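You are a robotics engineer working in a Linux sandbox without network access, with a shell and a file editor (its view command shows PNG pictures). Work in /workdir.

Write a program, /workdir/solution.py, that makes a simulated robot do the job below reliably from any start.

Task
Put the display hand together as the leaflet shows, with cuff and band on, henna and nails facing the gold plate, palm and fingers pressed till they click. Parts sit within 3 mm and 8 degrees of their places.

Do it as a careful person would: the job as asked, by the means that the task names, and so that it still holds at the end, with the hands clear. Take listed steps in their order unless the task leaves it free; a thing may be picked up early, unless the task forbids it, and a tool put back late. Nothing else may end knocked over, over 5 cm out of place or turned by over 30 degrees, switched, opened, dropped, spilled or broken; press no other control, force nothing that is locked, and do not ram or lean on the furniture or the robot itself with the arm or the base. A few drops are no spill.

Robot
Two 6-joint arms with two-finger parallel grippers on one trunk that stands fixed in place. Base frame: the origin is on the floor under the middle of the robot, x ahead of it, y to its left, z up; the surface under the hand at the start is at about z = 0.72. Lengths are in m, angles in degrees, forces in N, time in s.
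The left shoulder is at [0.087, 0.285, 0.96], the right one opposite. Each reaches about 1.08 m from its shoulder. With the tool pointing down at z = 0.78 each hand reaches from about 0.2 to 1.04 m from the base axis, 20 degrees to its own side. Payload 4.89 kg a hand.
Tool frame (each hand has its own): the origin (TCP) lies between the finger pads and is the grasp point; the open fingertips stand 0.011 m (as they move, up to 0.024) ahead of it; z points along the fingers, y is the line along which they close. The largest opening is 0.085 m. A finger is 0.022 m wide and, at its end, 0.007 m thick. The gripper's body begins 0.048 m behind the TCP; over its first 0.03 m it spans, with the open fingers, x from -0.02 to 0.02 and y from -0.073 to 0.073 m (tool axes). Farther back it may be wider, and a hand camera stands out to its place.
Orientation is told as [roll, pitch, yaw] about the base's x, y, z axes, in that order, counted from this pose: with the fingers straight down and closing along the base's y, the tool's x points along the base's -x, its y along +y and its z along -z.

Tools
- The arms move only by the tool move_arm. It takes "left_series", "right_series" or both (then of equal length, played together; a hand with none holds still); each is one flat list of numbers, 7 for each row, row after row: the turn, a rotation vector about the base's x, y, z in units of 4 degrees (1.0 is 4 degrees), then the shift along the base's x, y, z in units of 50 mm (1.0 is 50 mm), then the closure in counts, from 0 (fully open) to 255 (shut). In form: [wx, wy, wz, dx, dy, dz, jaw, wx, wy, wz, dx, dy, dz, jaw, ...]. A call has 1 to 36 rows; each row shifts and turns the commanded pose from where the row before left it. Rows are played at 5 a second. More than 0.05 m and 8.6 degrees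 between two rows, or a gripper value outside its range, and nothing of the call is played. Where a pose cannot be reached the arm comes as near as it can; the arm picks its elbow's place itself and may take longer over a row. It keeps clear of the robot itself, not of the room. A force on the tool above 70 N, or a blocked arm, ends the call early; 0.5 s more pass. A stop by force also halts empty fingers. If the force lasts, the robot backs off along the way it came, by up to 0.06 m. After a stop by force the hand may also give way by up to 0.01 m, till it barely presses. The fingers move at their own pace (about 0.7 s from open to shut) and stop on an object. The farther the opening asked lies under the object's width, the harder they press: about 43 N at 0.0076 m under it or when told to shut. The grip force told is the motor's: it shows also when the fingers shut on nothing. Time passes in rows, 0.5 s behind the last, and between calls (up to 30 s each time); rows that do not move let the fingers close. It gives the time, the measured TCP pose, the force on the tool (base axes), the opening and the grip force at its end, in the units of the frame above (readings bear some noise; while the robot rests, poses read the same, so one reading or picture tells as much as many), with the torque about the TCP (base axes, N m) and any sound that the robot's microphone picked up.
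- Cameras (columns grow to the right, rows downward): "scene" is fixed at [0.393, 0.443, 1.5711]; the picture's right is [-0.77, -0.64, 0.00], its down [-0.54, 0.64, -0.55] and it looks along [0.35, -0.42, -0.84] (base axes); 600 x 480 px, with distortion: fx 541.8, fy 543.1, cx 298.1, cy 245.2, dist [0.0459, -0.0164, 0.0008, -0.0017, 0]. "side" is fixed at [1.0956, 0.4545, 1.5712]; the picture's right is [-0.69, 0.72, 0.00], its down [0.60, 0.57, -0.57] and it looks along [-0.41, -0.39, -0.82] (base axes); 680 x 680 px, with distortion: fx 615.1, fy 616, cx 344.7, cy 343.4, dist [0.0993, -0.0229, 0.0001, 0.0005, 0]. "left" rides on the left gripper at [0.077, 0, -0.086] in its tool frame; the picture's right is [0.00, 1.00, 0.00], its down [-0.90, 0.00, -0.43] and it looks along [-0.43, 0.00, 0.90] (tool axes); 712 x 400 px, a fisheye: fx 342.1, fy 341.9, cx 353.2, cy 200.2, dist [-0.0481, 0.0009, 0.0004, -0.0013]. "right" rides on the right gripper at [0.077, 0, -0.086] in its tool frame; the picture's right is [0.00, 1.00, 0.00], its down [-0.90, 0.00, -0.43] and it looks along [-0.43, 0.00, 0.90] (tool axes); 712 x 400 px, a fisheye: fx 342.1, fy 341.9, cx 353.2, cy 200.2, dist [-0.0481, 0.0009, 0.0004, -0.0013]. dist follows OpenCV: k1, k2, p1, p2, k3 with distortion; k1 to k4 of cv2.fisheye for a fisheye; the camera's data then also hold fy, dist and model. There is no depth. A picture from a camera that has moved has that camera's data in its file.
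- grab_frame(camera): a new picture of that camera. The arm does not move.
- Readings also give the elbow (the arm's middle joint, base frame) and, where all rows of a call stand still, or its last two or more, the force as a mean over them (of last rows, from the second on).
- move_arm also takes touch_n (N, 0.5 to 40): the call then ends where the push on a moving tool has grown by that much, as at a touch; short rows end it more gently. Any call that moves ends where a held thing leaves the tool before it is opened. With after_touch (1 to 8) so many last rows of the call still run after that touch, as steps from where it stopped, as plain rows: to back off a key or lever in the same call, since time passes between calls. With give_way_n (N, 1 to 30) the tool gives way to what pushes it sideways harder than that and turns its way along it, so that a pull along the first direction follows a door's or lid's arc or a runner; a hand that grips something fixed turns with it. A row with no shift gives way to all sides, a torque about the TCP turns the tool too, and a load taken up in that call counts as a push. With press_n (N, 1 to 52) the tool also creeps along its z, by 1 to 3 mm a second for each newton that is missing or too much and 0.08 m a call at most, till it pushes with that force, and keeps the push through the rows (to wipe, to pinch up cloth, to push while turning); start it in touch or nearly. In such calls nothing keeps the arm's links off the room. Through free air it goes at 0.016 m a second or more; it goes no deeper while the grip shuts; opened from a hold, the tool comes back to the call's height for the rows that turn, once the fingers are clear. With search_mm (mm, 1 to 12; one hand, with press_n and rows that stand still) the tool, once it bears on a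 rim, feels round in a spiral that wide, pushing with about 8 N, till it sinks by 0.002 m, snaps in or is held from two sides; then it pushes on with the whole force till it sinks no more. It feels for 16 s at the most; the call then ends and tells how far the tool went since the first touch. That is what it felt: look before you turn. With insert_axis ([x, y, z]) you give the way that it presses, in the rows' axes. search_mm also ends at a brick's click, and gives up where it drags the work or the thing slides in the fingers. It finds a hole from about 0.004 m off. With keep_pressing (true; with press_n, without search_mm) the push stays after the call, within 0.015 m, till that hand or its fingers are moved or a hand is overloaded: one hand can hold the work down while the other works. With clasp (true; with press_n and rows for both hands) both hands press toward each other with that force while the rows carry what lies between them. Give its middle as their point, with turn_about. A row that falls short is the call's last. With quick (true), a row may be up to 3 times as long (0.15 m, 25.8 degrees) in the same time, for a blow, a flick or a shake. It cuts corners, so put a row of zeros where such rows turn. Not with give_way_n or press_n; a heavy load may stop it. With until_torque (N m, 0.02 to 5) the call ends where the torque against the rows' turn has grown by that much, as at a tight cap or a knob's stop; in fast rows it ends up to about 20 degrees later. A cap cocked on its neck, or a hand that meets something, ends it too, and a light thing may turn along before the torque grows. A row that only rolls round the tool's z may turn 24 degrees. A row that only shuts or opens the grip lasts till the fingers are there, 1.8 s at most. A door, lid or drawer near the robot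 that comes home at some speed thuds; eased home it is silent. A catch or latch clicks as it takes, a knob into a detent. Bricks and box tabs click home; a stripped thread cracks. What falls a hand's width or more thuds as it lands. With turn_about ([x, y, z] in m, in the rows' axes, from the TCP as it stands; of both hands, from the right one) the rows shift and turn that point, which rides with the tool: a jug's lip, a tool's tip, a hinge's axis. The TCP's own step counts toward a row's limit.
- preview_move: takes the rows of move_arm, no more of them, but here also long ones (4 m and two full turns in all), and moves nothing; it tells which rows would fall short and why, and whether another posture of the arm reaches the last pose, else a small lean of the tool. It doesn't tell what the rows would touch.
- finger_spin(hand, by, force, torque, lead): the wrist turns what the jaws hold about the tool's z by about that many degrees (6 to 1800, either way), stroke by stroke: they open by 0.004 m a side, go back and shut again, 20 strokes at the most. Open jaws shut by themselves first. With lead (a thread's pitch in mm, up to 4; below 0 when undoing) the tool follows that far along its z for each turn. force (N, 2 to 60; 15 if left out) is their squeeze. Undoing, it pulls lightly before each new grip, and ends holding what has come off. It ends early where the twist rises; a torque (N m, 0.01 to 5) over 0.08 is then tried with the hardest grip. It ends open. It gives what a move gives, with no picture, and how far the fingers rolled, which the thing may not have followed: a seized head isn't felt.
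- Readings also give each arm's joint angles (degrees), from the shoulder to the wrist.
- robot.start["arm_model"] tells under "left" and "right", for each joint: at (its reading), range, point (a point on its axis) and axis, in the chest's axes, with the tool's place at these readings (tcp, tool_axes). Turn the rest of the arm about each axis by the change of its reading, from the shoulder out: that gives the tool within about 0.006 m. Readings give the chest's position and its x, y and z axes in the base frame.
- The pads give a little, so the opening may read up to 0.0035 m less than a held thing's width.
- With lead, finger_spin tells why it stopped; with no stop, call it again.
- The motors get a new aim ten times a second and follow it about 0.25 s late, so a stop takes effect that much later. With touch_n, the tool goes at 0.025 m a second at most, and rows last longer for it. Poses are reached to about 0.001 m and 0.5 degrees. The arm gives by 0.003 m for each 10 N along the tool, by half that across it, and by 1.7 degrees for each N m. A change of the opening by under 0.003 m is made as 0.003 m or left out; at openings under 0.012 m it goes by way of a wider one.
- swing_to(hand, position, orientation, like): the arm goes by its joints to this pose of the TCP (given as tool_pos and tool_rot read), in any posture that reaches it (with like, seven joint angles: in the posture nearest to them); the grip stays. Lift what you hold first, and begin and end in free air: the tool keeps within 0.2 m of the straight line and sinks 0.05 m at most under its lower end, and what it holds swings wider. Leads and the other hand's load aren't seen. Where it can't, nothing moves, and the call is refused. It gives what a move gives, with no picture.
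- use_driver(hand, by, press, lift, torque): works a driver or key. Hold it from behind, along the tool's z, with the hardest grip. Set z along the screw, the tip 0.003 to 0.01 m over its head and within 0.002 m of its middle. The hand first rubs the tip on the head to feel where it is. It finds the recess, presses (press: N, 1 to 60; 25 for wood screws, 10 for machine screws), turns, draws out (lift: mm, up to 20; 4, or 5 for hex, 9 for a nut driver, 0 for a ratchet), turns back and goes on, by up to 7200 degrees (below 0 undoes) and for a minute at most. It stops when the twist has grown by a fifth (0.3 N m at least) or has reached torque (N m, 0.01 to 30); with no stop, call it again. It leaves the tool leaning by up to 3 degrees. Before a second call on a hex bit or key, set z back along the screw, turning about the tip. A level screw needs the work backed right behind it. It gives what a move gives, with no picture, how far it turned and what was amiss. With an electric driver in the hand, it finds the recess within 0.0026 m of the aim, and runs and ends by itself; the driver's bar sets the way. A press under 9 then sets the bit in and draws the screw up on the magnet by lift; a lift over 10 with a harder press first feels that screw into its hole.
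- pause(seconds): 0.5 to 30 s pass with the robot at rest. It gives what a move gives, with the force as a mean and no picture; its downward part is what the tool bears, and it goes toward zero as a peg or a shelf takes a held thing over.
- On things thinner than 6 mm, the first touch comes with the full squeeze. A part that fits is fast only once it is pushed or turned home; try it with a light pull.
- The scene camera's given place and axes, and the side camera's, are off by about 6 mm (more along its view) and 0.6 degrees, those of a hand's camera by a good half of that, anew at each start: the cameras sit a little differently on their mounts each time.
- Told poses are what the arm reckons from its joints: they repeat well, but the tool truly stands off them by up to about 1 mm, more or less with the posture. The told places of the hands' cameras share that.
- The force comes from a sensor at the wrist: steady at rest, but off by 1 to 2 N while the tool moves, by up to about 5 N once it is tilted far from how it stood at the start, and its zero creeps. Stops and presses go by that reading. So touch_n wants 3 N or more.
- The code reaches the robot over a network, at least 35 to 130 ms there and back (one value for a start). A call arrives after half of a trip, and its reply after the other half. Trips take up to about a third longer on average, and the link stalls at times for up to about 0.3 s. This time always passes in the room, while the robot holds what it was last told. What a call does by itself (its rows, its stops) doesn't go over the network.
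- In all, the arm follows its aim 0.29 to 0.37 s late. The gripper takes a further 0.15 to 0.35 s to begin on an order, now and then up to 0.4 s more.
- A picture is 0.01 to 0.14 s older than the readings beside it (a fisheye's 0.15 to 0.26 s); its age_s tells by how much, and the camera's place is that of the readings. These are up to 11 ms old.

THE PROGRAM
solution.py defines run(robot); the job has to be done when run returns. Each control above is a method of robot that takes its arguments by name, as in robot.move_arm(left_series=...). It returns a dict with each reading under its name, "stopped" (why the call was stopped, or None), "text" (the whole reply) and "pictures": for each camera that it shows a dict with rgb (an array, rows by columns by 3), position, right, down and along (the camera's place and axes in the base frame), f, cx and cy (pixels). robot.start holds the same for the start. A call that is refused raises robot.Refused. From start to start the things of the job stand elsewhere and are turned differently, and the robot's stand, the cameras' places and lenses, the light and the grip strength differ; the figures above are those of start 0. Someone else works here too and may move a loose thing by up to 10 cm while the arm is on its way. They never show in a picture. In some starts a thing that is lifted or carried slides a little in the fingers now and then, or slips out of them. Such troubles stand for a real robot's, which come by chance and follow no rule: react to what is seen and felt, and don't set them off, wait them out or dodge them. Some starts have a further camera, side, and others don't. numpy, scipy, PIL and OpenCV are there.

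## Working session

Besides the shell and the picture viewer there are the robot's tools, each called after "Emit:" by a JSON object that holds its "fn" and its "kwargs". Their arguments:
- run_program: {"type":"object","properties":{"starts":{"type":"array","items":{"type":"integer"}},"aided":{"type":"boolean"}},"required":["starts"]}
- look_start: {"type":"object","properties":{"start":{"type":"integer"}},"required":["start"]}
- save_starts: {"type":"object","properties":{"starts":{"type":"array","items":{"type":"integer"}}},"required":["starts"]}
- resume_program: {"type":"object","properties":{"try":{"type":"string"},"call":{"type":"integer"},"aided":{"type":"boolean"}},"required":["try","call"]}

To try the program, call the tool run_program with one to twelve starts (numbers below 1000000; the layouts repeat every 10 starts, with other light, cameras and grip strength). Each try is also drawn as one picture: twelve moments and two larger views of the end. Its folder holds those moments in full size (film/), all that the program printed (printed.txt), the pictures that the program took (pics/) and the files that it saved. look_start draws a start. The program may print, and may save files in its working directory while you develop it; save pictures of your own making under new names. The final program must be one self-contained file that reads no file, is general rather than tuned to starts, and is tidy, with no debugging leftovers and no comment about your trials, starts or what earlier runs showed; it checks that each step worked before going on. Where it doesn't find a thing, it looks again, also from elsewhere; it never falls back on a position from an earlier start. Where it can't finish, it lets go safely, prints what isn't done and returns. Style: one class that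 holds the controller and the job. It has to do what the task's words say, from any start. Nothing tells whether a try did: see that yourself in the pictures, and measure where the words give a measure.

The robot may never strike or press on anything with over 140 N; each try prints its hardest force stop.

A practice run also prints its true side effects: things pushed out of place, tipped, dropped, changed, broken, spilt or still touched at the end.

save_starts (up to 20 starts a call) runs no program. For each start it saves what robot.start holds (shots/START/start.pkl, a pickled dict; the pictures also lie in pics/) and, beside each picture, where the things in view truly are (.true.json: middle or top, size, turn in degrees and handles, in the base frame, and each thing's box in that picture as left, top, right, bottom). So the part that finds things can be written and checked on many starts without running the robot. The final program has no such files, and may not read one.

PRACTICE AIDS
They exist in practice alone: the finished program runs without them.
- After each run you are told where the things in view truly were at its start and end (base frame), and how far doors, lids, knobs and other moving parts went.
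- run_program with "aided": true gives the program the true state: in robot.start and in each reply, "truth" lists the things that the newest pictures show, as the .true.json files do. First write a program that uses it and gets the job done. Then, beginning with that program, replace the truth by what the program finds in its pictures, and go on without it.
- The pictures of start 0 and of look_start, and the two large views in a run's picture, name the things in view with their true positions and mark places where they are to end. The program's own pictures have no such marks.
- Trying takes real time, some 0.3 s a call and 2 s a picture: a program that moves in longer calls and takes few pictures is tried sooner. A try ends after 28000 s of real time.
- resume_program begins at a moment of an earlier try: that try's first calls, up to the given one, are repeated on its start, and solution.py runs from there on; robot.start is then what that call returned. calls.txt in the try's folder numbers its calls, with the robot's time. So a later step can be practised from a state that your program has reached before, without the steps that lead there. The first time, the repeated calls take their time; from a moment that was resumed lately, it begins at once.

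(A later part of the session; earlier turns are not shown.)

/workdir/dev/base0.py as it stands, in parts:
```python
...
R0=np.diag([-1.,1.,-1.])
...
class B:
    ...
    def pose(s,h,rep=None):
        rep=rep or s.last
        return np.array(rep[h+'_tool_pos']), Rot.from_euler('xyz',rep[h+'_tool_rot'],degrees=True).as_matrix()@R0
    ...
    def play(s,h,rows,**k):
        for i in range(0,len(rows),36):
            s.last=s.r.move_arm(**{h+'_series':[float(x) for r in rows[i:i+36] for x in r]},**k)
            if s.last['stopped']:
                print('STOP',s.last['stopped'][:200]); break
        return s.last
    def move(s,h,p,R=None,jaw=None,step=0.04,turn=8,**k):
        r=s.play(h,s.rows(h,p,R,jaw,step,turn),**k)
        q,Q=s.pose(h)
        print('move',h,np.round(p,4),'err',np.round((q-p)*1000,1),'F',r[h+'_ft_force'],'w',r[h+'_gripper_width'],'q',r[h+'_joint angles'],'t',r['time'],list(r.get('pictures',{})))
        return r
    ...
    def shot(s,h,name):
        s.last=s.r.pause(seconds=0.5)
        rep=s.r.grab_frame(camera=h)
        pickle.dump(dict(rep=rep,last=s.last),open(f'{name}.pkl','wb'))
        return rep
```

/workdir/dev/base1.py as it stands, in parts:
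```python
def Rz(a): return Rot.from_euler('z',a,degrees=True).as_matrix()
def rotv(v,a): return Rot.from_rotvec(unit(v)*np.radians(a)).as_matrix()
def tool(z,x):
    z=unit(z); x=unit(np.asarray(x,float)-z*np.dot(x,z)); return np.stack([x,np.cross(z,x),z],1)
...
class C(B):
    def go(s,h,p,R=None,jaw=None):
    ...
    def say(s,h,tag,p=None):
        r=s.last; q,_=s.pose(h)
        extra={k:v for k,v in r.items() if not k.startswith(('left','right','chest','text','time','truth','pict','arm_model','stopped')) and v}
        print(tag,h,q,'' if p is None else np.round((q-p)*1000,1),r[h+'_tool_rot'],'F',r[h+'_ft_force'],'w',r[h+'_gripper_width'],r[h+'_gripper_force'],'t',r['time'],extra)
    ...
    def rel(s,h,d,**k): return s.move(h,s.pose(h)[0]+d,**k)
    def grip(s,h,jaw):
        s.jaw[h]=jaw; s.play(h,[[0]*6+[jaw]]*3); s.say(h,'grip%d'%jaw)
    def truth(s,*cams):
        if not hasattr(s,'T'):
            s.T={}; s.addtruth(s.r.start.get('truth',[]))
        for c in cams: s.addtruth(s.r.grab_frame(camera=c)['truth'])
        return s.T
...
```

Emit:
{"fn": "resume_program", "kwargs": {"try": "004_start0", "call": 32, "aided": true}}

```text
start 0: the program ran to its end; ended at 121 s after 30 calls; force stops 0; side effects: none; picture: runs/005_start0/film.png
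truly, at the start (base frame, m): wrist stand middle [0.783, 0.119, 0.766], turned -176.0 degrees; jewelled cuff middle [0.918, 0.098, 0.735], turned -157.0 degrees; wedding band middle [1.041, 0.09, 0.741], turned 179.0 degrees; wooden palm middle [0.848, -0.078, 0.739], turned -10.0 degrees; wooden thumb middle [0.557, -0.072, 0.736], turned 34.0 degrees; wooden index finger middle [0.485, 0.195, 0.728], turned 99.0 degrees; wooden middle finger middle [0.612, 0.096, 0.768], turned 99.0 degrees; wooden ring finger middle [0.715, 0.0, 0.735], turned 73.0 degrees; wooden little finger middle [0.687, -0.045, 0.735], turned 22.0 degrees; display hand leaflet middle [0.808, -0.237, 0.853], turned -179.0 degrees; blue felt board middle [0.79, 0.024, 0.731], turned 179.0 degrees; teal pile middle [0.321, -0.088, 0.77], turned 0.0 degrees
truly, at the end (base frame, m): wrist stand middle [0.42, 0.292, 0.759], turned 90.0 degrees; jewelled cuff middle [0.42, 0.29, 0.748], turned -157.0 degrees; wedding band middle [1.042, 0.09, 0.741], turned 179.0 degrees; wooden palm middle [0.844, -0.066, 0.739], turned -10.0 degrees; wooden thumb middle [0.557, -0.072, 0.736], turned 34.0 degrees; wooden index finger middle [0.485, 0.195, 0.728], turned 99.0 degrees; wooden middle finger middle [0.612, 0.096, 0.768], turned 99.0 degrees; wooden ring finger middle [0.715, 0.0, 0.735], turned 73.0 degrees; wooden little finger middle [0.687, -0.045, 0.735], turned 22.0 degrees; teal pile middle [0.321, -0.088, 0.77], turned 0.0 degrees; blue felt board middle [0.79, 0.024, 0.731], turned 179.0 degrees; folded baby t-shirt middle [0.323, -0.081, 0.75], turned 1.0 degrees
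289 0.1 t 86.2 {}
(array([ 0.848, -0.078,  0.739]), -10.0, 90) (array([0.79 , 0.024, 0.731]), 179.0, 0)
go left [ 0.8356 -0.0709  0.791 ] [-0.2  0.   0.1] [0.2, -39.9, -29.9] F [-0.3, -1.2, 1.9] w 0.0289 0.0 t 87.8 {}
STOP stopped in row 15 (left hand): the force on the tool changed by as much as was asked; the commanded pose now lies on the row's line, as far along as the tool got
mv left [ 0.8357 -0.0707  0.776 ] [ 0.1  0.2 15. ] [0.1, -39.9, -29.9] F [0.3, -0.7, 2.1] w 0.0289 0.0 t 91.4 {}
mv left [ 0.8259 -0.0408  0.776 ] [ 0.2 -0.1  0. ] [0.0, -40.0, -29.9] F [0.8, -2.5, 4.1] w 0.0289 0.6 t 93.9 {}
mv left [ 0.8256 -0.0411  0.826 ] [-0.3 -0.3 -0. ] [0.1, -39.9, -29.9] F [-0.1, -0.3, 0.5] w 0.0289 0.1 t 95.6 {}
(array([ 0.844, -0.066,  0.739]), -10.0, 90) (array([0.79 , 0.024, 0.731]), 179.0, 0)
go left [0.7694 0.0701 0.7997] [-0.6  0.1 -0.3] [-0.3, 0.1, 0.1] F [-0.3, 0.2, 1.0] w 0.0522 0.0 t 99.1 {}
mv left [0.7695 0.0701 0.7594] [ 0.1  0.  -0.3] [-0.3, 0.1, 0.1] F [0.0, 0.0, 0.3] w 0.0522 0.0 t 100.8 {}
STOP stopped in row 11 (left hand): the force on the tool changed by as much as was asked; the commanded pose now lies on the row's line, as far along as the tool got
mv left [0.7693 0.0698 0.7475] [-0.2 -0.3 28.1] [0.0, 0.0, 0.1] F [-0.8, -0.6, 1.5] w 0.0522 0.0 t 103.5 {}
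mv left [0.76   0.0901 0.7478] [0.7 0.3 0.3] [0.0, 0.0, 0.1] F [0.0, -0.3, -0.1] w 0.0522 0.0 t 105.6 {}
mv left [0.7601 0.09   0.7972] [ 0.1 -0.1 -0.6] [0.0, 0.0, 0.1] F [0.2, 0.4, -0.1] w 0.0522 0.2 t 107.3 {}
(array([ 0.844, -0.066,  0.739]), -10.0, 90) (array([0.79 , 0.024, 0.731]), 179.0, 0)
go left [0.7692 0.0696 0.8005] [-0.8 -0.4  0.5] [0.0, 0.0, 0.1] F [0.2, 0.5, 0.7] w 0.0522 0.1 t 108.8 {}
mv left [0.7698 0.07   0.76  ] [ 0.6  0.4 -0.5] [0.0, 0.0, 0.1] F [0.6, 0.0, 1.3] w 0.0522 0.1 t 110.5 {}
STOP stopped in row 15 (left hand): the force on the tool changed by as much as was asked; the commanded pose now lies on the row's line, as far along as the tool got
mv left [0.7695 0.0696 0.7482] [-0.3 -0.4 28.2] [-0.1, 0.0, 0.1] F [-0.5, -0.6, 3.7] w 0.0492 0.6 t 114.0 {}
mv left [0.76   0.0905 0.7476] [ 0.5  0.9 -0.6] [0.0, -0.2, 0.0] F [2.6, -0.7, 2.2] w 0.0522 0.1 t 116.1 {}
mv left [0.7596 0.0899 0.7969] [-0.4 -0.6 -0.7] [-0.1, -0.1, 0.1] F [-0.1, 0.1, -0.3] w 0.0522 0.1 t 117.8 {}
(array([ 0.844, -0.066,  0.739]), -10.0, 90) (array([0.79 , 0.024, 0.731]), 179.0, 0)
go left [0.6002 0.2998 1.0004] [ 0.2 -0.2  0.4] [-0.1, -0.1, 0.0] F [-0.3, 0.7, -0.2] w 0.0851 0.0 t 120.9 {}
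```

```bash
cd /workdir; grep -v STOP $(ls -d runs/* | tail -1)/printed.txt | cut -c1-170 | head -14
```

```text
go left [ 0.8357 -0.0711  0.8763] [-0.1 -0.2  0.4] [-0.3, -40.0, -30.1] F [0.2, -0.2, 1.2] w 0.0289 0.1 t 76.8 {}
mv left [ 0.8356 -0.0712  0.7909] [-0.1 -0.1 -0.4] [0.3, -40.0, -30.5] F [-0.8, -0.8, 1.4] w 0.0289 0.0 t 78.9 {}
mv left [ 0.8357 -0.071   0.7759] [ 0.1  0.2 15. ] [0.2, -40.1, -30.4] F [0.0, -0.7, 2.2] w 0.0289 0.3 t 82.0 {}
mv left [ 0.8255 -0.0408  0.7762] [-0.2  0.2  0.3] [0.3, -40.0, -30.5] F [0.4, -0.6, 0.3] w 0.0289 0.0 t 84.5 {}
mv left [ 0.8259 -0.0409  0.8254] [ 0.4 -0.1 -0.8] [0.2, -40.0, -30.5] F [0.0, -0.5, -0.2] w 0.0289 0.1 t 86.2 {}
(array([ 0.848, -0.078,  0.739]), -10.0, 90) (array([0.79 , 0.024, 0.731]), 179.0, 0)
go left [ 0.8356 -0.0709  0.791 ] [-0.2  0.   0.1] [0.2, -39.9, -29.9] F [-0.3, -1.2, 1.9] w 0.0289 0.0 t 87.8 {}
mv left [ 0.8357 -0.0707  0.776 ] [ 0.1  0.2 15. ] [0.1, -39.9, -29.9] F [0.3, -0.7, 2.1] w 0.0289 0.0 t 91.4 {}
mv left [ 0.8259 -0.0408  0.776 ] [ 0.2 -0.1  0. ] [0.0, -40.0, -29.9] F [0.8, -2.5, 4.1] w 0.0289 0.6 t 93.9 {}
mv left [ 0.8256 -0.0411  0.826 ] [-0.3 -0.3 -0. ] [0.1, -39.9, -29.9] F [-0.1, -0.3, 0.5] w 0.0289 0.1 t 95.6 {}
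(array([ 0.844, -0.066,  0.739]), -10.0, 90) (array([0.79 , 0.024, 0.731]), 179.0, 0)
go left [0.7694 0.0701 0.7997] [-0.6  0.1 -0.3] [-0.3, 0.1, 0.1] F [-0.3, 0.2, 1.0] w 0.0522 0.0 t 99.1 {}
mv left [0.7695 0.0701 0.7594] [ 0.1  0.  -0.3] [-0.3, 0.1, 0.1] F [0.0, 0.0, 0.3] w 0.0522 0.0 t 100.8 {}
mv left [0.7693 0.0698 0.7475] [-0.2 -0.3 28.1] [0.0, 0.0, 0.1] F [-0.8, -0.6, 1.5] w 0.0522 0.0 t 103.5 {}
```

```bash
cd /workdir
cat > dev/e4.py <<'E'
def run(robot):
    b=C(robot); h='left'; T=b.truth('left','side')
    R=Rz(-30)@rotv([0,1,0],-40)@R0
    for dz in (0.0015,0.003):
        c=T['palm'][0]
        b.go(h,c+[0,0,0.035]-R[:,2]*0.022,R); b.rel(h,[0,0,-0.03],step=0.002,touch_n=5); b.rel(h,[0,0,-dz])
        b.rel(h,[-0.01,0.03,0],step=0.005,tag='DRAG'); b.rel(h,[0,0,0.05]); T=b.truth('left','side'); print('DRAG',T['palm'],T['board'])
    for dz in (0.004,0.008):
        b.go(h,[0.77,0.07,0.8],R0,jaw=255); b.rel(h,[0,0,-0.04]); b.rel(h,[0,0,-0.04],step=0.002,touch_n=5); b.rel(h,[0,0,-dz],tag='DRAG')
        b.play(h,[[0]*6+[255]]*3); b.say(h,'DRAG0')
        b.rel(h,[-0.01,0.02,0],step=0.005,tag='DRAG'); b.rel(h,[0,0,0.05],tag='DRAGup'); T=b.truth('left','side'); print('DRAG',T['palm'],T['board'])
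    b.go(h,[0.6,0.3,1.0],R0,jaw=0)
E
cat dev/base0.py dev/kin.py dev/base1.py dev/e4.py > solution.py
```

```text
(no output)
```

Emit:
{"fn": "resume_program", "kwargs": {"try": "004_start0", "call": 32, "aided": true}}

```text
start 0: the program ran to its end; ended at 125 s after 35 calls; force stops 0; side effects: none; picture: runs/006_start0/film.png
truly, at the start (base frame, m): wrist stand middle [0.783, 0.119, 0.766], turned -176.0 degrees; jewelled cuff middle [0.918, 0.098, 0.735], turned -157.0 degrees; wedding band middle [1.041, 0.09, 0.741], turned 179.0 degrees; wooden palm middle [0.848, -0.078, 0.739], turned -10.0 degrees; wooden thumb middle [0.557, -0.072, 0.736], turned 34.0 degrees; wooden index finger middle [0.485, 0.195, 0.728], turned 99.0 degrees; wooden middle finger middle [0.612, 0.096, 0.768], turned 99.0 degrees; wooden ring finger middle [0.715, 0.0, 0.735], turned 73.0 degrees; wooden little finger middle [0.687, -0.045, 0.735], turned 22.0 degrees; display hand leaflet middle [0.808, -0.237, 0.853], turned -179.0 degrees; blue felt board middle [0.79, 0.024, 0.731], turned 179.0 degrees; teal pile middle [0.321, -0.088, 0.77], turned 0.0 degrees
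truly, at the end (base frame, m): wrist stand middle [0.42, 0.292, 0.759], turned 90.0 degrees; jewelled cuff middle [0.42, 0.29, 0.748], turned -157.0 degrees; wedding band middle [1.042, 0.09, 0.741], turned 179.0 degrees; wooden palm middle [0.853, -0.054, 0.739], turned -31.0 degrees; wooden thumb middle [0.557, -0.072, 0.736], turned 34.0 degrees; wooden index finger middle [0.485, 0.195, 0.728], turned 99.0 degrees; wooden middle finger middle [0.612, 0.097, 0.768], turned 99.0 degrees; wooden ring finger middle [0.715, 0.0, 0.735], turned 73.0 degrees; wooden little finger middle [0.687, -0.045, 0.735], turned 22.0 degrees; teal pile middle [0.321, -0.088, 0.77], turned 0.0 degrees; blue felt board middle [0.79, 0.024, 0.731], turned 179.0 degrees; folded baby t-shirt middle [0.323, -0.081, 0.75], turned 1.0 degrees
  0.7575] [ 0.1  0.1 -0.2] [-0.5, -40.0, -29.6] F [0.1, -0.1, 1.1] w 0.0851 0.1 t 93.0 {}
DRAG left [ 0.8293 -0.0293  0.7577] [ 0.2 -0.2  0.2] [-0.5, -40.0, -29.6] F [0.3, -0.5, 0.7] w 0.0851 0.1 t 95.4 {}
mv left [ 0.8288 -0.0292  0.8076] [-0.5  0.1 -0.1] [-0.5, -40.0, -29.6] F [-0.1, -0.7, 0.4] w 0.0851 0.2 t 97.1 {}
DRAG (array([ 0.853, -0.055,  0.739]), -31.0, 90) (array([0.79 , 0.024, 0.731]), 179.0, 0)
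go left [0.7699 0.0695 0.7997] [-0.1 -0.5 -0.3] [-0.1, -0.1, 0.0] F [0.7, -0.3, 0.1] w 0.0 22.1 t 100.4 {}
mv left [0.7699 0.0697 0.7599] [0.  0.2 0.2] [-0.1, -0.1, 0.0] F [-0.2, 0.2, 0.6] w 0.0 22.7 t 102.0 {}
STOP stopped in row 8 (left hand): the force on the tool changed by as much as was asked; the commanded pose now lies on the row's line, as far along as the tool got
mv left [0.77   0.0697 0.7508] [ 0.1  0.  30.9] [-0.1, -0.1, 0.0] F [0.1, 0.8, 1.3] w 0.0 22.2 t 104.2 {}
DRAG left [0.77   0.0697 0.7508] [0. 0. 4.] [-0.1, 0.0, 0.0] F [-2.2, 1.5, 8.4] w 0.0 32.7 t 105.5 {}
DRAG0 left [0.77   0.0697 0.7508]  [-0.1, 0.0, 0.0] F [-2.3, 1.6, 8.1] w 0.0 33.1 t 106.8 {}
DRAG left [0.7614 0.0883 0.7511] [ 1.4 -1.4  0.3] [-0.4, -0.4, 0.0] F [3.0, -5.3, 7.4] w 0.0 22.2 t 108.9 {}
DRAGup left [0.76   0.09   0.7971] [-1.4  1.7 -4. ] [-0.1, -0.1, 0.0] F [-0.3, 0.5, 0.5] w 0.0 22.6 t 110.5 {}
DRAG (array([ 0.853, -0.055,  0.739]), -31.0, 90) (array([0.79 , 0.024, 0.731]), 179.0, 0)
go left [0.7693 0.0696 0.7995] [-0.7 -0.4 -0.5] [0.3, 0.2, 0.0] F [-0.1, -0.2, 0.3] w 0.0 22.6 t 112.0 {}
mv left [0.7696 0.0696 0.7595] [0.3 0.  0. ] [0.3, 0.2, 0.0] F [-0.6, 0.4, 0.9] w 0.0 22.4 t 113.7 {}
STOP stopped in row 8 (left hand): the force on the tool changed by as much as was asked; the commanded pose now lies on the row's line, as far along as the tool got
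mv left [0.7699 0.0697 0.751 ] [ 0.3  0.1 31.5] [0.3, 0.2, 0.0] F [0.4, 0.4, 0.9] w 0.0 22.6 t 115.9 {}
DRAG left [0.7699 0.0696 0.7509] [ 0.  -0.1  7.9] [0.2, 0.0, 0.0] F [-5.2, 2.9, 16.3] w 0.0 33.2 t 117.2 {}
DRAG0 left [0.7699 0.0696 0.7509]  [0.2, 0.0, 0.0] F [-5.1, 2.8, 16.4] w 0.0 32.9 t 118.5 {}
DRAG left [0.7628 0.0862 0.7509] [ 2.9 -3.4  0. ] [-0.4, -0.3, 0.1] F [5.0, -10.4, 13.8] w 0.0 22.1 t 120.5 {}
DRAGup left [0.7598 0.0894 0.7927] [-3.   3.2 -8.2] [0.3, 0.2, 0.0] F [0.0, 0.4, -0.2] w 0.0 22.5 t 122.2 {}
DRAG (array([ 0.853, -0.054,  0.739]), -31.0, 90) (array([0.79 , 0.024, 0.731]), 179.0, 0)
go left [0.5998 0.3003 1.    ] [-0.2  0.3  0. ] [-0.1, -0.3, 0.1] F [-0.3, 0.0, 0.5] w 0.0851 0.0 t 125.3 {}
```

```bash
cd /workdir; grep DRAG $(ls -d runs/* | tail -1)/printed.txt | cut -c1-170 | head -4
```

```text
DRAG left [ 0.8262 -0.0411  0.7591] [ 1.  -0.4 -0.4] [0.4, -39.9, -30.6] F [0.3, -1.0, 0.2] w 0.0851 0.1 t 84.5 {}
DRAG (array([ 0.851, -0.066,  0.739]), -20.0, 90) (array([0.79 , 0.024, 0.731]), 179.0, 0)
DRAG left [ 0.8293 -0.0293  0.7577] [ 0.2 -0.2  0.2] [-0.5, -40.0, -29.6] F [0.3, -0.5, 0.7] w 0.0851 0.1 t 95.4 {}
DRAG (array([ 0.853, -0.055,  0.739]), -31.0, 90) (array([0.79 , 0.024, 0.731]), 179.0, 0)
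```

```bash
cd /workdir
cat > dev/e4.py <<'E'
def run(robot):
    b=C(robot); h='left'; T=b.truth('left','side'); b.jaw[h]=170
    R=Rz(-30)@rotv([0,1,0],-40)@R0
    for dz in (0.002,0.004):
        c=T['palm'][0]
        b.go(h,c+[0,0,0.035]-R[:,2]*0.022,R); b.rel(h,[0,0,-0.03],step=0.002,touch_n=5); b.rel(h,[0,0,-dz],tag='DRAG0')
        b.rel(h,[-0.01,0.03,0],step=0.005,tag='DRAG'); b.rel(h,[0,0,0.05]); T=b.truth('left','side'); print('DRAG',T['palm'],T['board'])
    # push the board at its left edge to learn the force
    b.go(h,[0.79,0.19,0.8],R0,jaw=255); b.rel(h,[0,0,-0.04]); b.rel(h,[0,0,-0.04],step=0.002,touch_n=5); b.rel(h,[0,0,0.0015])
    for i in range(4): b.rel(h,[0,-0.006,0],step=0.002,tag='DRAGpush')
    b.rel(h,[0,0.01,0.05]); T=b.truth('left','side'); print('DRAG',T['palm'],T['board'])
    b.go(h,[0.6,0.3,1.0],R0,jaw=0)
E
cat dev/base0.py dev/kin.py dev/base1.py dev/e4.py > solution.py
```

```text
(no output)
```

Emit:
{"fn": "resume_program", "kwargs": {"try": "004_start0", "call": 32, "aided": true}}

```text
start 0: the program ran to its end; ended at 116 s after 28 calls; force stops 0; side effects: none; picture: runs/007_start0/film.png
truly, at the start (base frame, m): wrist stand middle [0.783, 0.119, 0.766], turned -176.0 degrees; jewelled cuff middle [0.918, 0.098, 0.735], turned -157.0 degrees; wedding band middle [1.041, 0.09, 0.741], turned 179.0 degrees; wooden palm middle [0.848, -0.078, 0.739], turned -10.0 degrees; wooden thumb middle [0.557, -0.072, 0.736], turned 34.0 degrees; wooden index finger middle [0.485, 0.195, 0.728], turned 99.0 degrees; wooden middle finger middle [0.612, 0.096, 0.768], turned 99.0 degrees; wooden ring finger middle [0.715, 0.0, 0.735], turned 73.0 degrees; wooden little finger middle [0.687, -0.045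, 0.735], turned 22.0 degrees; display hand leaflet middle [0.808, -0.237, 0.853], turned -179.0 degrees; blue felt board middle [0.79, 0.024, 0.731], turned 179.0 degrees; teal pile middle [0.321, -0.088, 0.77], turned 0.0 degrees
truly, at the end (base frame, m): wrist stand middle [0.42, 0.292, 0.759], turned 90.0 degrees; jewelled cuff middle [0.42, 0.29, 0.748], turned -157.0 degrees; wedding band middle [1.041, 0.085, 0.741], turned 180.0 degrees; wooden palm middle [0.833, -0.041, 0.739], turned -11.0 degrees; wooden thumb middle [0.558, -0.08, 0.736], turned 35.0 degrees; wooden index finger middle [0.485, 0.195, 0.728], turned 99.0 degrees; wooden middle finger middle [0.611, 0.088, 0.768], turned 100.0 degrees; wooden ring finger middle [0.715, -0.007, 0.735], turned 74.0 degrees; wooden little finger middle [0.688, -0.052, 0.735], turned 22.0 degrees; teal pile middle [0.321, -0.088, 0.77], turned 0.0 degrees; blue felt board middle [0.791, 0.017, 0.731], turned 180.0 degrees; folded baby t-shirt middle [0.323, -0.081, 0.75], turned 1.0 degrees
.9 {}
DRAG left [ 0.8259 -0.0416  0.7759] [ 0.2 -0.4 -0.2] [0.1, -40.2, -30.4] F [0.3, -2.6, 3.5] w 0.0289 0.3 t 83.4 {}
mv left [ 0.8255 -0.041   0.8243] [-0.4  0.6 -1.6] [0.2, -40.0, -30.4] F [-0.1, 0.2, 0.1] w 0.0289 0.1 t 85.1 {}
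DRAG (array([ 0.842, -0.061,  0.739]), -10.0, 90) (array([0.79 , 0.024, 0.731]), 179.0, 0)
go left [ 0.8299 -0.0532  0.7906] [ 0.1  0.7 -0.3] [0.2, -40.0, -30.4] F [0.1, -0.5, 0.6] w 0.0289 0.1 t 86.6 {}
STOP stopped in row 11 (left hand): the force on the tool changed by as much as was asked; the commanded pose now lies on the row's line, as far along as the tool got
mv left [ 0.8303 -0.0537  0.7761] [ 0.4 -0.5 15.5] [0.2, -40.0, -30.4] F [0.5, -0.5, 2.2] w 0.0289 0.1 t 89.3 {}
DRAG0 left [ 0.8302 -0.0536  0.776 ] [-0.1  0.1  3.9] [0.1, -40.2, -30.4] F [-0.6, 0.7, 8.7] w 0.0289 0.5 t 90.6 {}
DRAG left [ 0.8209 -0.0247  0.776 ] [ 0.7 -1.1  0. ] [-0.2, -40.3, -29.8] F [1.1, -3.1, 6.7] w 0.0289 0.1 t 93.1 {}
mv left [ 0.8202 -0.0235  0.8223] [-0.7  1.2 -3.7] [-0.3, -39.8, -29.6] F [0.3, -0.8, 0.3] w 0.0289 0.1 t 94.7 {}
DRAG (array([ 0.832, -0.035,  0.739]), -12.0, 90) (array([0.79 , 0.024, 0.731]), 179.0, 0)
go left [0.7903 0.1895 0.8   ] [ 0.3 -0.5  0. ] [-0.1, -0.1, -0.5] F [-0.4, -0.9, 0.5] w 0.0 34.2 t 98.0 {}
mv left [0.7903 0.1897 0.7602] [0.  0.2 0.2] [-0.1, -0.1, -0.5] F [-0.5, 0.1, 1.2] w 0.0 34.5 t 99.7 {}
STOP stopped in row 12 (left hand): the force on the tool changed by as much as was asked; the commanded pose now lies on the row's line, as far along as the tool got
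mv left [0.7901 0.1894 0.7439] [-0.2 -0.3 23.7] [-0.1, 0.0, -0.5] F [-1.1, 0.4, 1.7] w 0.0 34.9 t 102.6 {}
mv left [0.79   0.189  0.7449] [-0.1 -0.4 -0.5] [-0.1, -0.1, -0.5] F [-0.4, 0.3, 0.4] w 0.0 35.4 t 103.9 {}
DRAGpush left [0.7906 0.1836 0.745 ] [0.6 0.6 0.1] [-0.1, -0.1, -0.5] F [-0.2, 0.0, 0.2] w 0.0 35.1 t 105.9 {}
DRAGpush left [0.7902 0.1775 0.7452] [-0.4 -0.1  0.2] [-0.1, -0.1, -0.5] F [0.0, 0.8, 0.5] w 0.0 34.5 t 107.8 {}
DRAGpush left [0.791  0.1744 0.7455] [0.8 2.9 0.3] [0.3, -0.1, -0.5] F [0.4, 7.3, 0.5] w 0.0 34.4 t 109.6 {}
DRAGpush left [0.7905 0.1684 0.7458] [-0.5  0.   0.3] [0.4, 0.0, -0.5] F [-2.0, 9.6, 3.4] w 0.0 34.2 t 111.5 {}
mv left [0.7906 0.1749 0.7954] [ 0.1 -3.5 -0.4] [-0.1, -0.1, -0.5] F [0.2, 0.7, 0.1] w 0.0 34.4 t 113.2 {}
DRAG (array([ 0.833, -0.041,  0.739]), -11.0, 90) (array([0.791, 0.017, 0.731]), 180.0, 0)
go left [0.5998 0.2996 1.0001] [-0.2 -0.4  0.1] [0.0, -0.3, 0.2] F [0.2, 0.6, -0.2] w 0.0847 0.1 t 116.1 {}
```

```bash
cd /workdir; grep DRAG $(ls -d runs/* | tail -1)/printed.txt | cut -c1-170 | head -6
```

```text
DRAG0 left [ 0.8357 -0.0712  0.7761] [0.  0.  1.9] [0.1, -40.1, -30.4] F [-0.4, 0.0, 4.6] w 0.0289 0.1 t 80.9 {}
DRAG left [ 0.8259 -0.0416  0.7759] [ 0.2 -0.4 -0.2] [0.1, -40.2, -30.4] F [0.3, -2.6, 3.5] w 0.0289 0.3 t 83.4 {}
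DRAG (array([ 0.842, -0.061,  0.739]), -10.0, 90) (array([0.79 , 0.024, 0.731]), 179.0, 0)
DRAG0 left [ 0.8302 -0.0536  0.776 ] [-0.1  0.1  3.9] [0.1, -40.2, -30.4] F [-0.6, 0.7, 8.7] w 0.0289 0.5 t 90.6 {}
DRAG left [ 0.8209 -0.0247  0.776 ] [ 0.7 -1.1  0. ] [-0.2, -40.3, -29.8] F [1.1, -3.1, 6.7] w 0.0289 0.1 t 93.1 {}
DRAG (array([ 0.832, -0.035,  0.739]), -12.0, 90) (array([0.79 , 0.024, 0.731]), 179.0, 0)
```

```bash
cd /workdir
tail -1 runs/007_start0/calls.txt
cat > dev/e5.py <<'E'
def run(robot):
    b=C(robot); h='left'; T=b.truth('left','side')
    c,yaw,_=T['palm']; a=np.radians(yaw)
    P=np.array([[np.cos(a),np.sin(a),0],[0,0,1],[np.sin(a),-np.cos(a),0]]).T
    o=c-P@[-0.0123,0,0.043]
    gl=np.array([-0.02,0.0045+0.0143,0.038]); GL=tool([0,-1,0],[-1,0,0])
    gr=np.array([0.014,0,0.070]); GR=tool([0,0,-1],[1,0,0])
    b.go(h,o+P@gl+[0,0,0.08],P@GL); b.shot(h,'palm_above'); b.move(h,o+P@gl,step=0.005,touch_n=5); b.grip(h,255); b.rel(h,[0,0,0.1]); b.shot(h,'palm_inL')
    s=0.5**.5
    P=np.array([[1,0,0],[0,s,s],[0,-s,s]]).T; o=np.array([0.55,0.15,0.86])
    b.go(h,o+P@gl,P@GL)
    b.go('right',o+P@(gr+[0,0,0.08]),P@GR,jaw=110); b.shot('right','palm_ho'); b.shot('left','palm_hoL'); print(b.truth('side')['palm'],o+P@[-0.0123,0,0.043])
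    b.move('right',o+P@gr,step=0.005,touch_n=5); b.grip('right',255); b.say(h,'L'); b.truth('side','scene'); b.grip(h,0); b.say('right','R'); b.rel(h,P@[0,0.08,0]); b.shot(h,'palm_inR_L')
    b.go(h,[0.55,0.45,0.95],R0)
    h='right'; b.shot(h,'palm_inR')
    c,yaw,_=T['stand']; P=Rz(yaw); o=np.array([c[0],c[1],0.72+0.066])
    b.go(h,o+P@gr+[0,0,0.05],P@GR); b.move(h,o+P@gr+[0,0,0.016],P@GR); print(b.truth('side','scene')['palm'],o+P@[-0.0123,0,0.043+0.016])
    for i in range(16):
        b.play(h,[[0,0,0,0,0,-0.002/0.05,255]]+[[0]*6+[255]]*2); b.say(h,'INS',o+P@gr); print('   M',b.last[h+'_moment'])
        if b.last[h+'_ft_force'][2]>40: break
    print(b.truth('side','scene')['palm'])
E
cat dev/base0.py dev/kin.py dev/base1.py dev/e5.py > solution.py
```

```text
60 116.1 s move_arm
```

Emit:
{"fn": "resume_program", "kwargs": {"try": "007_start0", "call": 60, "aided": true}}

```text
start 0: the program ran to its end; ended at 192 s after 51 calls; force stops 0; side effects: dh palm is still touched; picture: runs/008_start0/film.png
truly, at the start (base frame, m): wrist stand middle [0.783, 0.119, 0.766], turned -176.0 degrees; jewelled cuff middle [0.918, 0.098, 0.735], turned -157.0 degrees; wedding band middle [1.041, 0.09, 0.741], turned 179.0 degrees; wooden palm middle [0.848, -0.078, 0.739], turned -10.0 degrees; wooden thumb middle [0.557, -0.072, 0.736], turned 34.0 degrees; wooden index finger middle [0.485, 0.195, 0.728], turned 99.0 degrees; wooden middle finger middle [0.612, 0.096, 0.768], turned 99.0 degrees; wooden ring finger middle [0.715, 0.0, 0.735], turned 73.0 degrees; wooden little finger middle [0.687, -0.045, 0.735], turned 22.0 degrees; display hand leaflet middle [0.808, -0.237, 0.853], turned -179.0 degrees; blue felt board middle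 [0.79, 0.024, 0.731], turned 179.0 degrees; teal pile middle [0.321, -0.088, 0.77], turned 0.0 degrees
truly, at the end (base frame, m): wrist stand middle [0.42, 0.292, 0.759], turned 90.0 degrees; jewelled cuff middle [0.42, 0.29, 0.748], turned -157.0 degrees; wedding band middle [1.041, 0.085, 0.741], turned 180.0 degrees; wooden palm middle [0.42, 0.279, 0.831], turned 90.0 degrees; wooden thumb middle [0.558, -0.08, 0.736], turned 35.0 degrees; wooden index finger middle [0.485, 0.195, 0.728], turned 99.0 degrees; wooden middle finger middle [0.611, 0.088, 0.768], turned 100.0 degrees; wooden ring finger middle [0.715, -0.007, 0.735], turned 74.0 degrees; wooden little finger middle [0.688, -0.052, 0.735], turned 22.0 degrees; teal pile middle [0.321, -0.088, 0.77], turned 0.0 degrees; folded baby t-shirt middle [0.323, -0.081, 0.75], turned 1.0 degrees; folded baby t-shirt middle [0.321, -0.085, 0.73], turned -1.0 degrees
[0.0, 0.2, -90.2] F [-0.1, 0.0, -0.2] w 0.0241 42.6 t 169.7 {}
mv right [0.4205 0.3061 0.8719] [ 0.5  0.1 -0.1] [0.0, 0.2, -90.1] F [0.0, 0.2, 0.2] w 0.0241 42.6 t 171.2 {}
(array([0.421, 0.28 , 0.846]), 90.0, 0) [0.42   0.2797 0.845 ]
INS right [0.4204 0.3059 0.8703] [ 0.4 -0.1 14.3] [0.0, 0.2, -90.1] F [-0.1, 0.1, 0.1] w 0.0241 42.2 t 172.6 {}
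   M [0.03, -0.02, 0.0]
INS right [0.4206 0.306  0.8681] [ 0.6  0.  12.1] [0.0, 0.1, -90.1] F [0.0, -0.5, 0.0] w 0.0241 42.9 t 173.9 {}
   M [-0.11, -0.02, 0.01]
INS right [0.4203 0.3062 0.868 ] [ 0.3  0.2 12. ] [0.2, -0.1, -90.1] F [1.0, -2.0, 2.3] w 0.0241 42.6 t 175.2 {}
   M [-0.19, -0.1, 0.02]
INS right [0.4199 0.3058 0.8644] [-0.1 -0.2  8.4] [0.0, 0.0, -90.1] F [-0.5, -1.4, 0.3] w 0.0241 42.5 t 176.4 {}
   M [-0.09, -0.01, 0.02]
INS right [0.4202 0.3057 0.8618] [ 0.2 -0.3  5.8] [0.0, 0.1, -90.1] F [-0.1, -0.4, 0.6] w 0.0241 43.1 t 177.7 {}
   M [-0.03, -0.02, 0.02]
INS right [0.4203 0.3058 0.8602] [ 0.3 -0.2  4.2] [0.1, -0.1, -90.2] F [0.6, -2.5, 0.2] w 0.0241 43.2 t 179.0 {}
   M [-0.13, -0.03, 0.02]
INS right [0.4201 0.3056 0.8587] [ 0.1 -0.4  2.7] [0.0, 0.1, -90.1] F [0.1, -1.0, 1.2] w 0.0241 42.6 t 180.3 {}
   M [-0.03, 0.04, 0.01]
INS right [0.42   0.3057 0.8587] [ 0.  -0.3  2.7] [0.1, -0.1, -90.2] F [0.6, -2.8, 4.6] w 0.0241 42.6 t 181.5 {}
   M [-0.12, 0.0, 0.01]
INS right [0.4201 0.3057 0.8586] [ 0.1 -0.3  2.6] [0.0, 0.0, -90.2] F [-0.6, -2.0, 8.1] w 0.0241 42.2 t 182.8 {}
   M [-0.13, 0.05, 0.01]
INS right [0.4202 0.3057 0.8585] [ 0.2 -0.3  2.5] [0.0, 0.0, -90.2] F [-1.3, -2.5, 11.9] w 0.0241 42.4 t 184.1 {}
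   M [-0.2, 0.05, 0.0]
INS right [0.4203 0.3058 0.8583] [ 0.3 -0.2  2.3] [0.1, -0.1, -90.2] F [-1.4, -2.8, 15.1] w 0.0241 42.7 t 185.4 {}
   M [-0.31, 0.11, 0.0]
INS right [0.4202 0.3052 0.8573] [ 0.2 -0.8  1.3] [0.0, 0.1, -90.2] F [-0.6, -6.3, 18.1] w 0.0241 43.2 t 186.6 {'heard': 'snap'}
   M [-0.17, 0.16, 0.01]
INS right [0.4202 0.3052 0.8573] [ 0.2 -0.8  1.3] [0.0, 0.1, -90.2] F [-1.1, -7.2, 21.6] w 0.0241 43.0 t 187.9 {}
   M [-0.18, 0.16, 0.01]
INS right [0.4202 0.3053 0.8573] [ 0.2 -0.7  1.3] [0.1, 0.1, -90.2] F [-1.7, -7.9, 25.8] w 0.0241 42.5 t 189.2 {}
   M [-0.23, 0.17, 0.0]
INS right [0.4202 0.3053 0.8572] [ 0.2 -0.7  1.2] [0.1, 0.2, -90.2] F [-2.1, -8.7, 29.2] w 0.0241 42.4 t 190.5 {}
   M [-0.25, 0.17, 0.0]
INS right [0.4201 0.3059 0.8559] [ 0.1 -0.1 -0.1] [0.1, 0.4, -90.2] F [-2.5, -8.3, 30.6] w 0.0241 43.0 t 191.8 {}
   M [-0.17, 0.15, 0.0]
(array([0.42 , 0.279, 0.831]), 90.0, 0)
```

```bash
cd /workdir; grep -v '^   M' $(ls -d runs/* | tail -1)/printed.txt | cut -c1-200 | head -30
```

```text
go left [ 0.8268 -0.0345  0.8376] [ 0.4  0.1 -0.2] [0.0, 0.2, -11.2] F [-0.6, 0.6, 0.5] w 0.0847 0.1 t 119.6 {}
mv left [ 0.8266 -0.0345  0.7571] [ 0.2  0.1 -0.7] [0.0, 0.3, -11.2] F [0.0, 0.5, 0.7] w 0.0847 0.1 t 124.6 {}
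grip255 left [ 0.8266 -0.0344  0.7574]  [0.0, 0.2, -11.2] F [-1.3, 0.8, 1.4] w 0.0781 43.0 t 126.9 {}
mv left [ 0.8265 -0.0344  0.8571] [-0.1  0.  -0.3] [0.0, 0.3, -11.2] F [-0.1, 0.3, -0.6] w 0.0781 42.0 t 129.0 {}
go left [0.5291 0.1356 0.9004] [-0.9 -0.8  0.2] [-45.0, 0.2, 0.2] F [-0.4, -0.6, -0.4] w 0.0781 42.6 t 133.4 {}
go right [0.565  0.0437 0.9671] [ 1.  -0.2  1. ] [-45.1, -0.1, -179.8] F [-0.9, 0.4, 0.1] w 0.0485 0.1 t 140.5 {}
(array([0.537, 0.118, 0.892]), 0.0, 45) [0.5377     0.11959441 0.89040559]
mv right [0.5633 0.0994 0.9093] [-0.7 -1.1 -0.2] [-45.1, -0.1, -179.8] F [-0.3, 0.4, 0.3] w 0.0485 0.0 t 147.1 {}
grip255 right [0.5634 0.0994 0.9096]  [-45.2, -0.1, -179.8] F [-0.6, 1.8, 1.5] w 0.0241 42.8 t 148.9 {}
L left [0.5292 0.1352 0.8999]  [-44.9, 0.3, 0.2] F [-0.3, -1.4, -1.5] w 0.0781 42.1 t 148.9 {}
grip0 left [0.5303 0.1356 0.9001]  [-44.9, 0.3, 0.2] F [-0.8, -0.5, 1.1] w 0.0851 0.0 t 150.8 {}
R right [0.5634 0.0994 0.9092]  [-45.1, 0.0, -179.8] F [-0.4, 0.8, -0.2] w 0.0241 43.2 t 150.8 {}
mv left [0.5296 0.1925 0.9566] [-0.7  0.3 -0.1] [-44.9, 0.3, 0.2] F [-1.7, -1.1, 0.2] w 0.0851 0.1 t 152.9 {}
go left [0.5501 0.45   0.9505] [0.1 0.  0.5] [-0.1, -0.2, -0.4] F [-0.9, 0.0, 0.9] w 0.0851 0.0 t 157.0 {}
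go right [0.421  0.305  0.9043] [ 1.  -1.  -1.7] [0.0, 0.2, -90.2] F [-0.1, 0.0, -0.2] w 0.0241 42.6 t 169.7 {}
mv right [0.4205 0.3061 0.8719] [ 0.5  0.1 -0.1] [0.0, 0.2, -90.1] F [0.0, 0.2, 0.2] w 0.0241 42.6 t 171.2 {}
(array([0.421, 0.28 , 0.846]), 90.0, 0) [0.42   0.2797 0.845 ]
INS right [0.4204 0.3059 0.8703] [ 0.4 -0.1 14.3] [0.0, 0.2, -90.1] F [-0.1, 0.1, 0.1] w 0.0241 42.2 t 172.6 {}
INS right [0.4206 0.306  0.8681] [ 0.6  0.  12.1] [0.0, 0.1, -90.1] F [0.0, -0.5, 0.0] w 0.0241 42.9 t 173.9 {}
INS right [0.4203 0.3062 0.868 ] [ 0.3  0.2 12. ] [0.2, -0.1, -90.1] F [1.0, -2.0, 2.3] w 0.0241 42.6 t 175.2 {}
INS right [0.4199 0.3058 0.8644] [-0.1 -0.2  8.4] [0.0, 0.0, -90.1] F [-0.5, -1.4, 0.3] w 0.0241 42.5 t 176.4 {}
INS right [0.4202 0.3057 0.8618] [ 0.2 -0.3  5.8] [0.0, 0.1, -90.1] F [-0.1, -0.4, 0.6] w 0.0241 43.1 t 177.7 {}
INS right [0.4203 0.3058 0.8602] [ 0.3 -0.2  4.2] [0.1, -0.1, -90.2] F [0.6, -2.5, 0.2] w 0.0241 43.2 t 179.0 {}
INS right [0.4201 0.3056 0.8587] [ 0.1 -0.4  2.7] [0.0, 0.1, -90.1] F [0.1, -1.0, 1.2] w 0.0241 42.6 t 180.3 {}
INS right [0.42   0.3057 0.8587] [ 0.  -0.3  2.7] [0.1, -0.1, -90.2] F [0.6, -2.8, 4.6] w 0.0241 42.6 t 181.5 {}
INS right [0.4201 0.3057 0.8586] [ 0.1 -0.3  2.6] [0.0, 0.0, -90.2] F [-0.6, -2.0, 8.1] w 0.0241 42.2 t 182.8 {}
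INS right [0.4202 0.3057 0.8585] [ 0.2 -0.3  2.5] [0.0, 0.0, -90.2] F [-1.3, -2.5, 11.9] w 0.0241 42.4 t 184.1 {}
INS right [0.4203 0.3058 0.8583] [ 0.3 -0.2  2.3] [0.1, -0.1, -90.2] F [-1.4, -2.8, 15.1] w 0.0241 42.7 t 185.4 {}
INS right [0.4202 0.3052 0.8573] [ 0.2 -0.8  1.3] [0.0, 0.1, -90.2] F [-0.6, -6.3, 18.1] w 0.0241 43.2 t 186.6 {'heard': 'snap'}
INS right [0.4202 0.3052 0.8573] [ 0.2 -0.8  1.3] [0.0, 0.1, -90.2] F [-1.1, -7.2, 21.6] w 0.0241 43.0 t 187.9 {}
```

```bash
cd /workdir
tail -1 runs/008_start0/calls.txt
cat > dev/e6.py <<'E'
def run(robot):
    b=C(robot); h='right'; T=b.truth('scene','side'); b.jaw[h]=255
    b.play(h,[[0,0,0,0,0,0.015/0.05,255]]); b.grip(h,100); b.rel(h,[0,0,0.08]); b.shot(h,'palm_on')
    c,yaw,_=T['middle']; P=Rz(yaw); o=np.array([c[0],c[1],0.727])
    g=np.array([0,0,0.075]); G=tool([0,0,-1],[1,0,0])
    b.go(h,o+P@g+[0,0,0.12],P@G); b.move(h,o+P@g+[0,0,0.04],P@G); b.shot(h,'mid_above'); b.move(h,o+P@g,step=0.005,touch_n=5); b.grip(h,255); b.rel(h,[0,0,0.03],step=0.005); b.rel(h,[0,0,0.15]); b.shot(h,'mid_in')
    c,yaw,_=T['stand']; P=Rz(yaw); o=np.array([c[0],c[1]-0.0006,0.72+0.066+0.078])+P@[-0.0105,0,0]
    b.go(h,o+g+[0,0,0.04],P@G); print('TRUE',b.truth('side','scene')['middle'],o)
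    def probe(d,dy=0,press=0):
        b.move(h,o+g+P@[d[0]*1e-3,d[1]*1e-3,0.018],P@Rz(dy)@G); b.move(h,o+g+P@[d[0]*1e-3,d[1]*1e-3,0.016],P@Rz(dy)@G)
        b.rel(h,[0,0,-0.024],step=0.0015,touch_n=7)
        print('PROBE',d,dy,np.round(P.T@(b.pose(h)[0]-o-g)*1000,1),np.round(P.T@b.last[h+'_ft_force'],1),b.last.get('heard'))
        for i in range(press):
            b.play(h,[[0,0,0,0,0,-0.002/0.05,255]]+[[0]*6+[255]]*2)
            print('PROBE  p',np.round(P.T@(b.pose(h)[0]-o-g)*1000,1),np.round(P.T@b.last[h+'_ft_force'],1),b.last[h+'_moment'],b.last.get('heard'))
            if b.last.get('heard') or b.last[h+'_ft_force'][2]>25:
                hd=b.last.get('heard'); b.play(h,[[0,0,0,0,0,0.002*(i+1)/0.05,255]])
                if hd: return True
                break
        b.rel(h,[0,0,0.018])
    for d in ((0,0),(1.5,0),(2.5,0),(3.5,0),(-1.5,0),(-2.5,0),(-3.5,0),(0,1.5),(0,2.5),(0,3.5),(0,-1.5),(0,-2.5),(0,-3.5)): probe(d)
    for dy in (60,30,18,11,6):
        if probe((0,0),dy,8): break
    b.grip(h,120); b.rel(h,[0,0,0.05]); b.shot(h,'mid_on'); print('TRUE',b.truth('side','scene')['middle'])
E
cat dev/base0.py dev/kin.py dev/base1.py dev/e6.py > solution.py
```

```text
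111 192.0 s grab_frame
```

Emit:
{"fn": "resume_program", "kwargs": {"try": "008_start0", "call": 111, "aided": true}}

```text
start 0: the program ran to its end; ended at 315 s after 86 calls; force stops 0; side effects: none; picture: runs/009_start0/film.png
truly, at the start (base frame, m): wrist stand middle [0.783, 0.119, 0.766], turned -176.0 degrees; jewelled cuff middle [0.918, 0.098, 0.735], turned -157.0 degrees; wedding band middle [1.041, 0.09, 0.741], turned 179.0 degrees; wooden palm middle [0.848, -0.078, 0.739], turned -10.0 degrees; wooden thumb middle [0.557, -0.072, 0.736], turned 34.0 degrees; wooden index finger middle [0.485, 0.195, 0.728], turned 99.0 degrees; wooden middle finger middle [0.612, 0.096, 0.768], turned 99.0 degrees; wooden ring finger middle [0.715, 0.0, 0.735], turned 73.0 degrees; wooden little finger middle [0.687, -0.045, 0.735], turned 22.0 degrees; display hand leaflet middle [0.808, -0.237, 0.853], turned -179.0 degrees; blue felt board middle [0.79, 0.024, 0.731], turned 179.0 degrees; teal pile middle [0.321, -0.088, 0.77], turned 0.0 degrees
truly, at the end (base frame, m): wrist stand middle [0.42, 0.292, 0.759], turned 90.0 degrees; jewelled cuff middle [0.42, 0.29, 0.748], turned -157.0 degrees; wedding band middle [1.041, 0.085, 0.741], turned 180.0 degrees; wooden palm middle [0.42, 0.279, 0.831], turned 90.0 degrees; wooden thumb middle [0.558, -0.08, 0.736], turned 35.0 degrees; wooden index finger middle [0.485, 0.195, 0.728], turned 99.0 degrees; wooden middle finger middle [0.42, 0.282, 0.905], turned 149.0 degrees; wooden ring finger middle [0.715, -0.007, 0.735], turned 74.0 degrees; wooden little finger middle [0.688, -0.052, 0.735], turned 22.0 degrees; teal pile middle [0.321, -0.088, 0.77], turned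 0.0 degrees; folded baby t-shirt middle [0.323, -0.081, 0.75], turned 1.0 degrees
 [ 0.9 -0.3 -0.5] [-0.3, 0.1, -90.1] F [-0.3, 0.0, -0.4] w 0.0148 42.9 t 284.7 {}
mv right [0.4217 0.2811 0.9575] [-0.8  0.2  0.5] [0.1, -0.3, -90.1] F [-0.5, 0.5, 0.0] w 0.0148 42.9 t 286.0 {}
mv right [0.423  0.2807 0.9548] [ 0.5 -0.2 -0.2] [0.0, 0.3, -89.7] F [-0.1, 0.0, 0.0] w 0.0148 42.7 t 287.3 {}
STOP stopped in row 7 (right hand): the force on the tool changed by as much as was asked; the commanded pose now lies on the row's line, as far along as the tool got
mv right [0.4229 0.2807 0.9513] [-0.1  0.  20.5] [0.0, 0.3, -89.7] F [0.1, 0.0, 0.2] w 0.0148 43.3 t 289.3 {}
PROBE (0, -2.5) 0 [-0.2 -2.9 12.3] [ 0.  -0.1  0.2] None
mv right [0.4231 0.2808 0.9694] [0.2 0.1 0.1] [0.0, 0.3, -89.7] F [-0.1, -0.2, -0.3] w 0.0148 42.6 t 290.6 {}
mv right [0.423  0.2808 0.9571] [-0.5 -0.1  0.1] [0.4, -0.1, -90.2] F [0.2, 0.0, 0.2] w 0.0148 43.1 t 291.8 {}
mv right [0.4241 0.2817 0.9552] [0.6 0.8 0.2] [-0.3, 0.0, -90.2] F [-0.3, -0.1, 0.0] w 0.0148 43.0 t 293.1 {}
STOP stopped in row 7 (right hand): the force on the tool changed by as much as was asked; the commanded pose now lies on the row's line, as far along as the tool got
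mv right [0.4238 0.2813 0.9513] [-0.3 -0.4 20.1] [-0.3, 0.0, -90.2] F [0.3, 0.3, 0.5] w 0.0148 42.4 t 295.1 {}
PROBE (0, -3.5) 0 [ 0.4 -3.8 12.3] [ 0.3 -0.3  0.5] None
mv right [0.4238 0.2812 0.9694] [ 0.  -0.1  0.1] [-0.3, 0.0, -90.2] F [0.2, -0.3, -0.7] w 0.0148 43.5 t 296.4 {}
mv right [0.4193 0.2813 0.9566] [-0.7  0.4 -0.4] [-0.1, 0.0, -29.8] F [-0.2, -0.2, 0.0] w 0.0148 43.0 t 299.0 {}
mv right [0.4208 0.2811 0.9551] [0.8 0.2 0.1] [-0.1, 0.0, -29.8] F [0.0, 0.1, -0.2] w 0.0148 43.0 t 300.3 {}
STOP stopped in row 14 (right hand): the force on the tool changed by as much as was asked; the commanded pose now lies on the row's line, as far along as the tool got
mv right [0.4204 0.2814 0.9408] [-0.4  0.3  9.7] [-0.1, 0.0, -29.8] F [0.4, 0.3, 1.0] w 0.0148 42.9 t 303.8 {}
PROBE (0, 0) 60 [ 0.5 -0.4  1.8] [ 0.3 -0.4  1. ] None
PROBE  p [ 0.6 -0.4  1.7] [ 0.2 -0.1  4.2] [-0.04, 0.03, 0.0] None
PROBE  p [ 0.8 -0.6  1.6] [-0.   0.1  7.9] [-0.02, 0.02, 0.0] None
PROBE  p [ 0.7 -0.7  1.5] [-0.4  0.2 11.9] [-0.01, 0.03, 0.0] None
PROBE  p [ 0.2 -0.5  0.5] [-0.4 -0.8 13.7] [-0.01, 0.09, -0.02] snap
grip120 right [0.4203 0.2813 0.9407]  [0.0, 0.0, -29.8] F [0.2, 0.1, -0.5] w 0.0451 0.1 t 311.7 {}
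mv right [0.4203 0.2809 0.9904] [ 0.  -0.4 -0.3] [0.0, 0.0, -29.8] F [0.2, -0.3, -0.2] w 0.0451 0.1 t 313.4 {}
TRUE (array([0.42 , 0.282, 0.905]), 149.0, 0)
```

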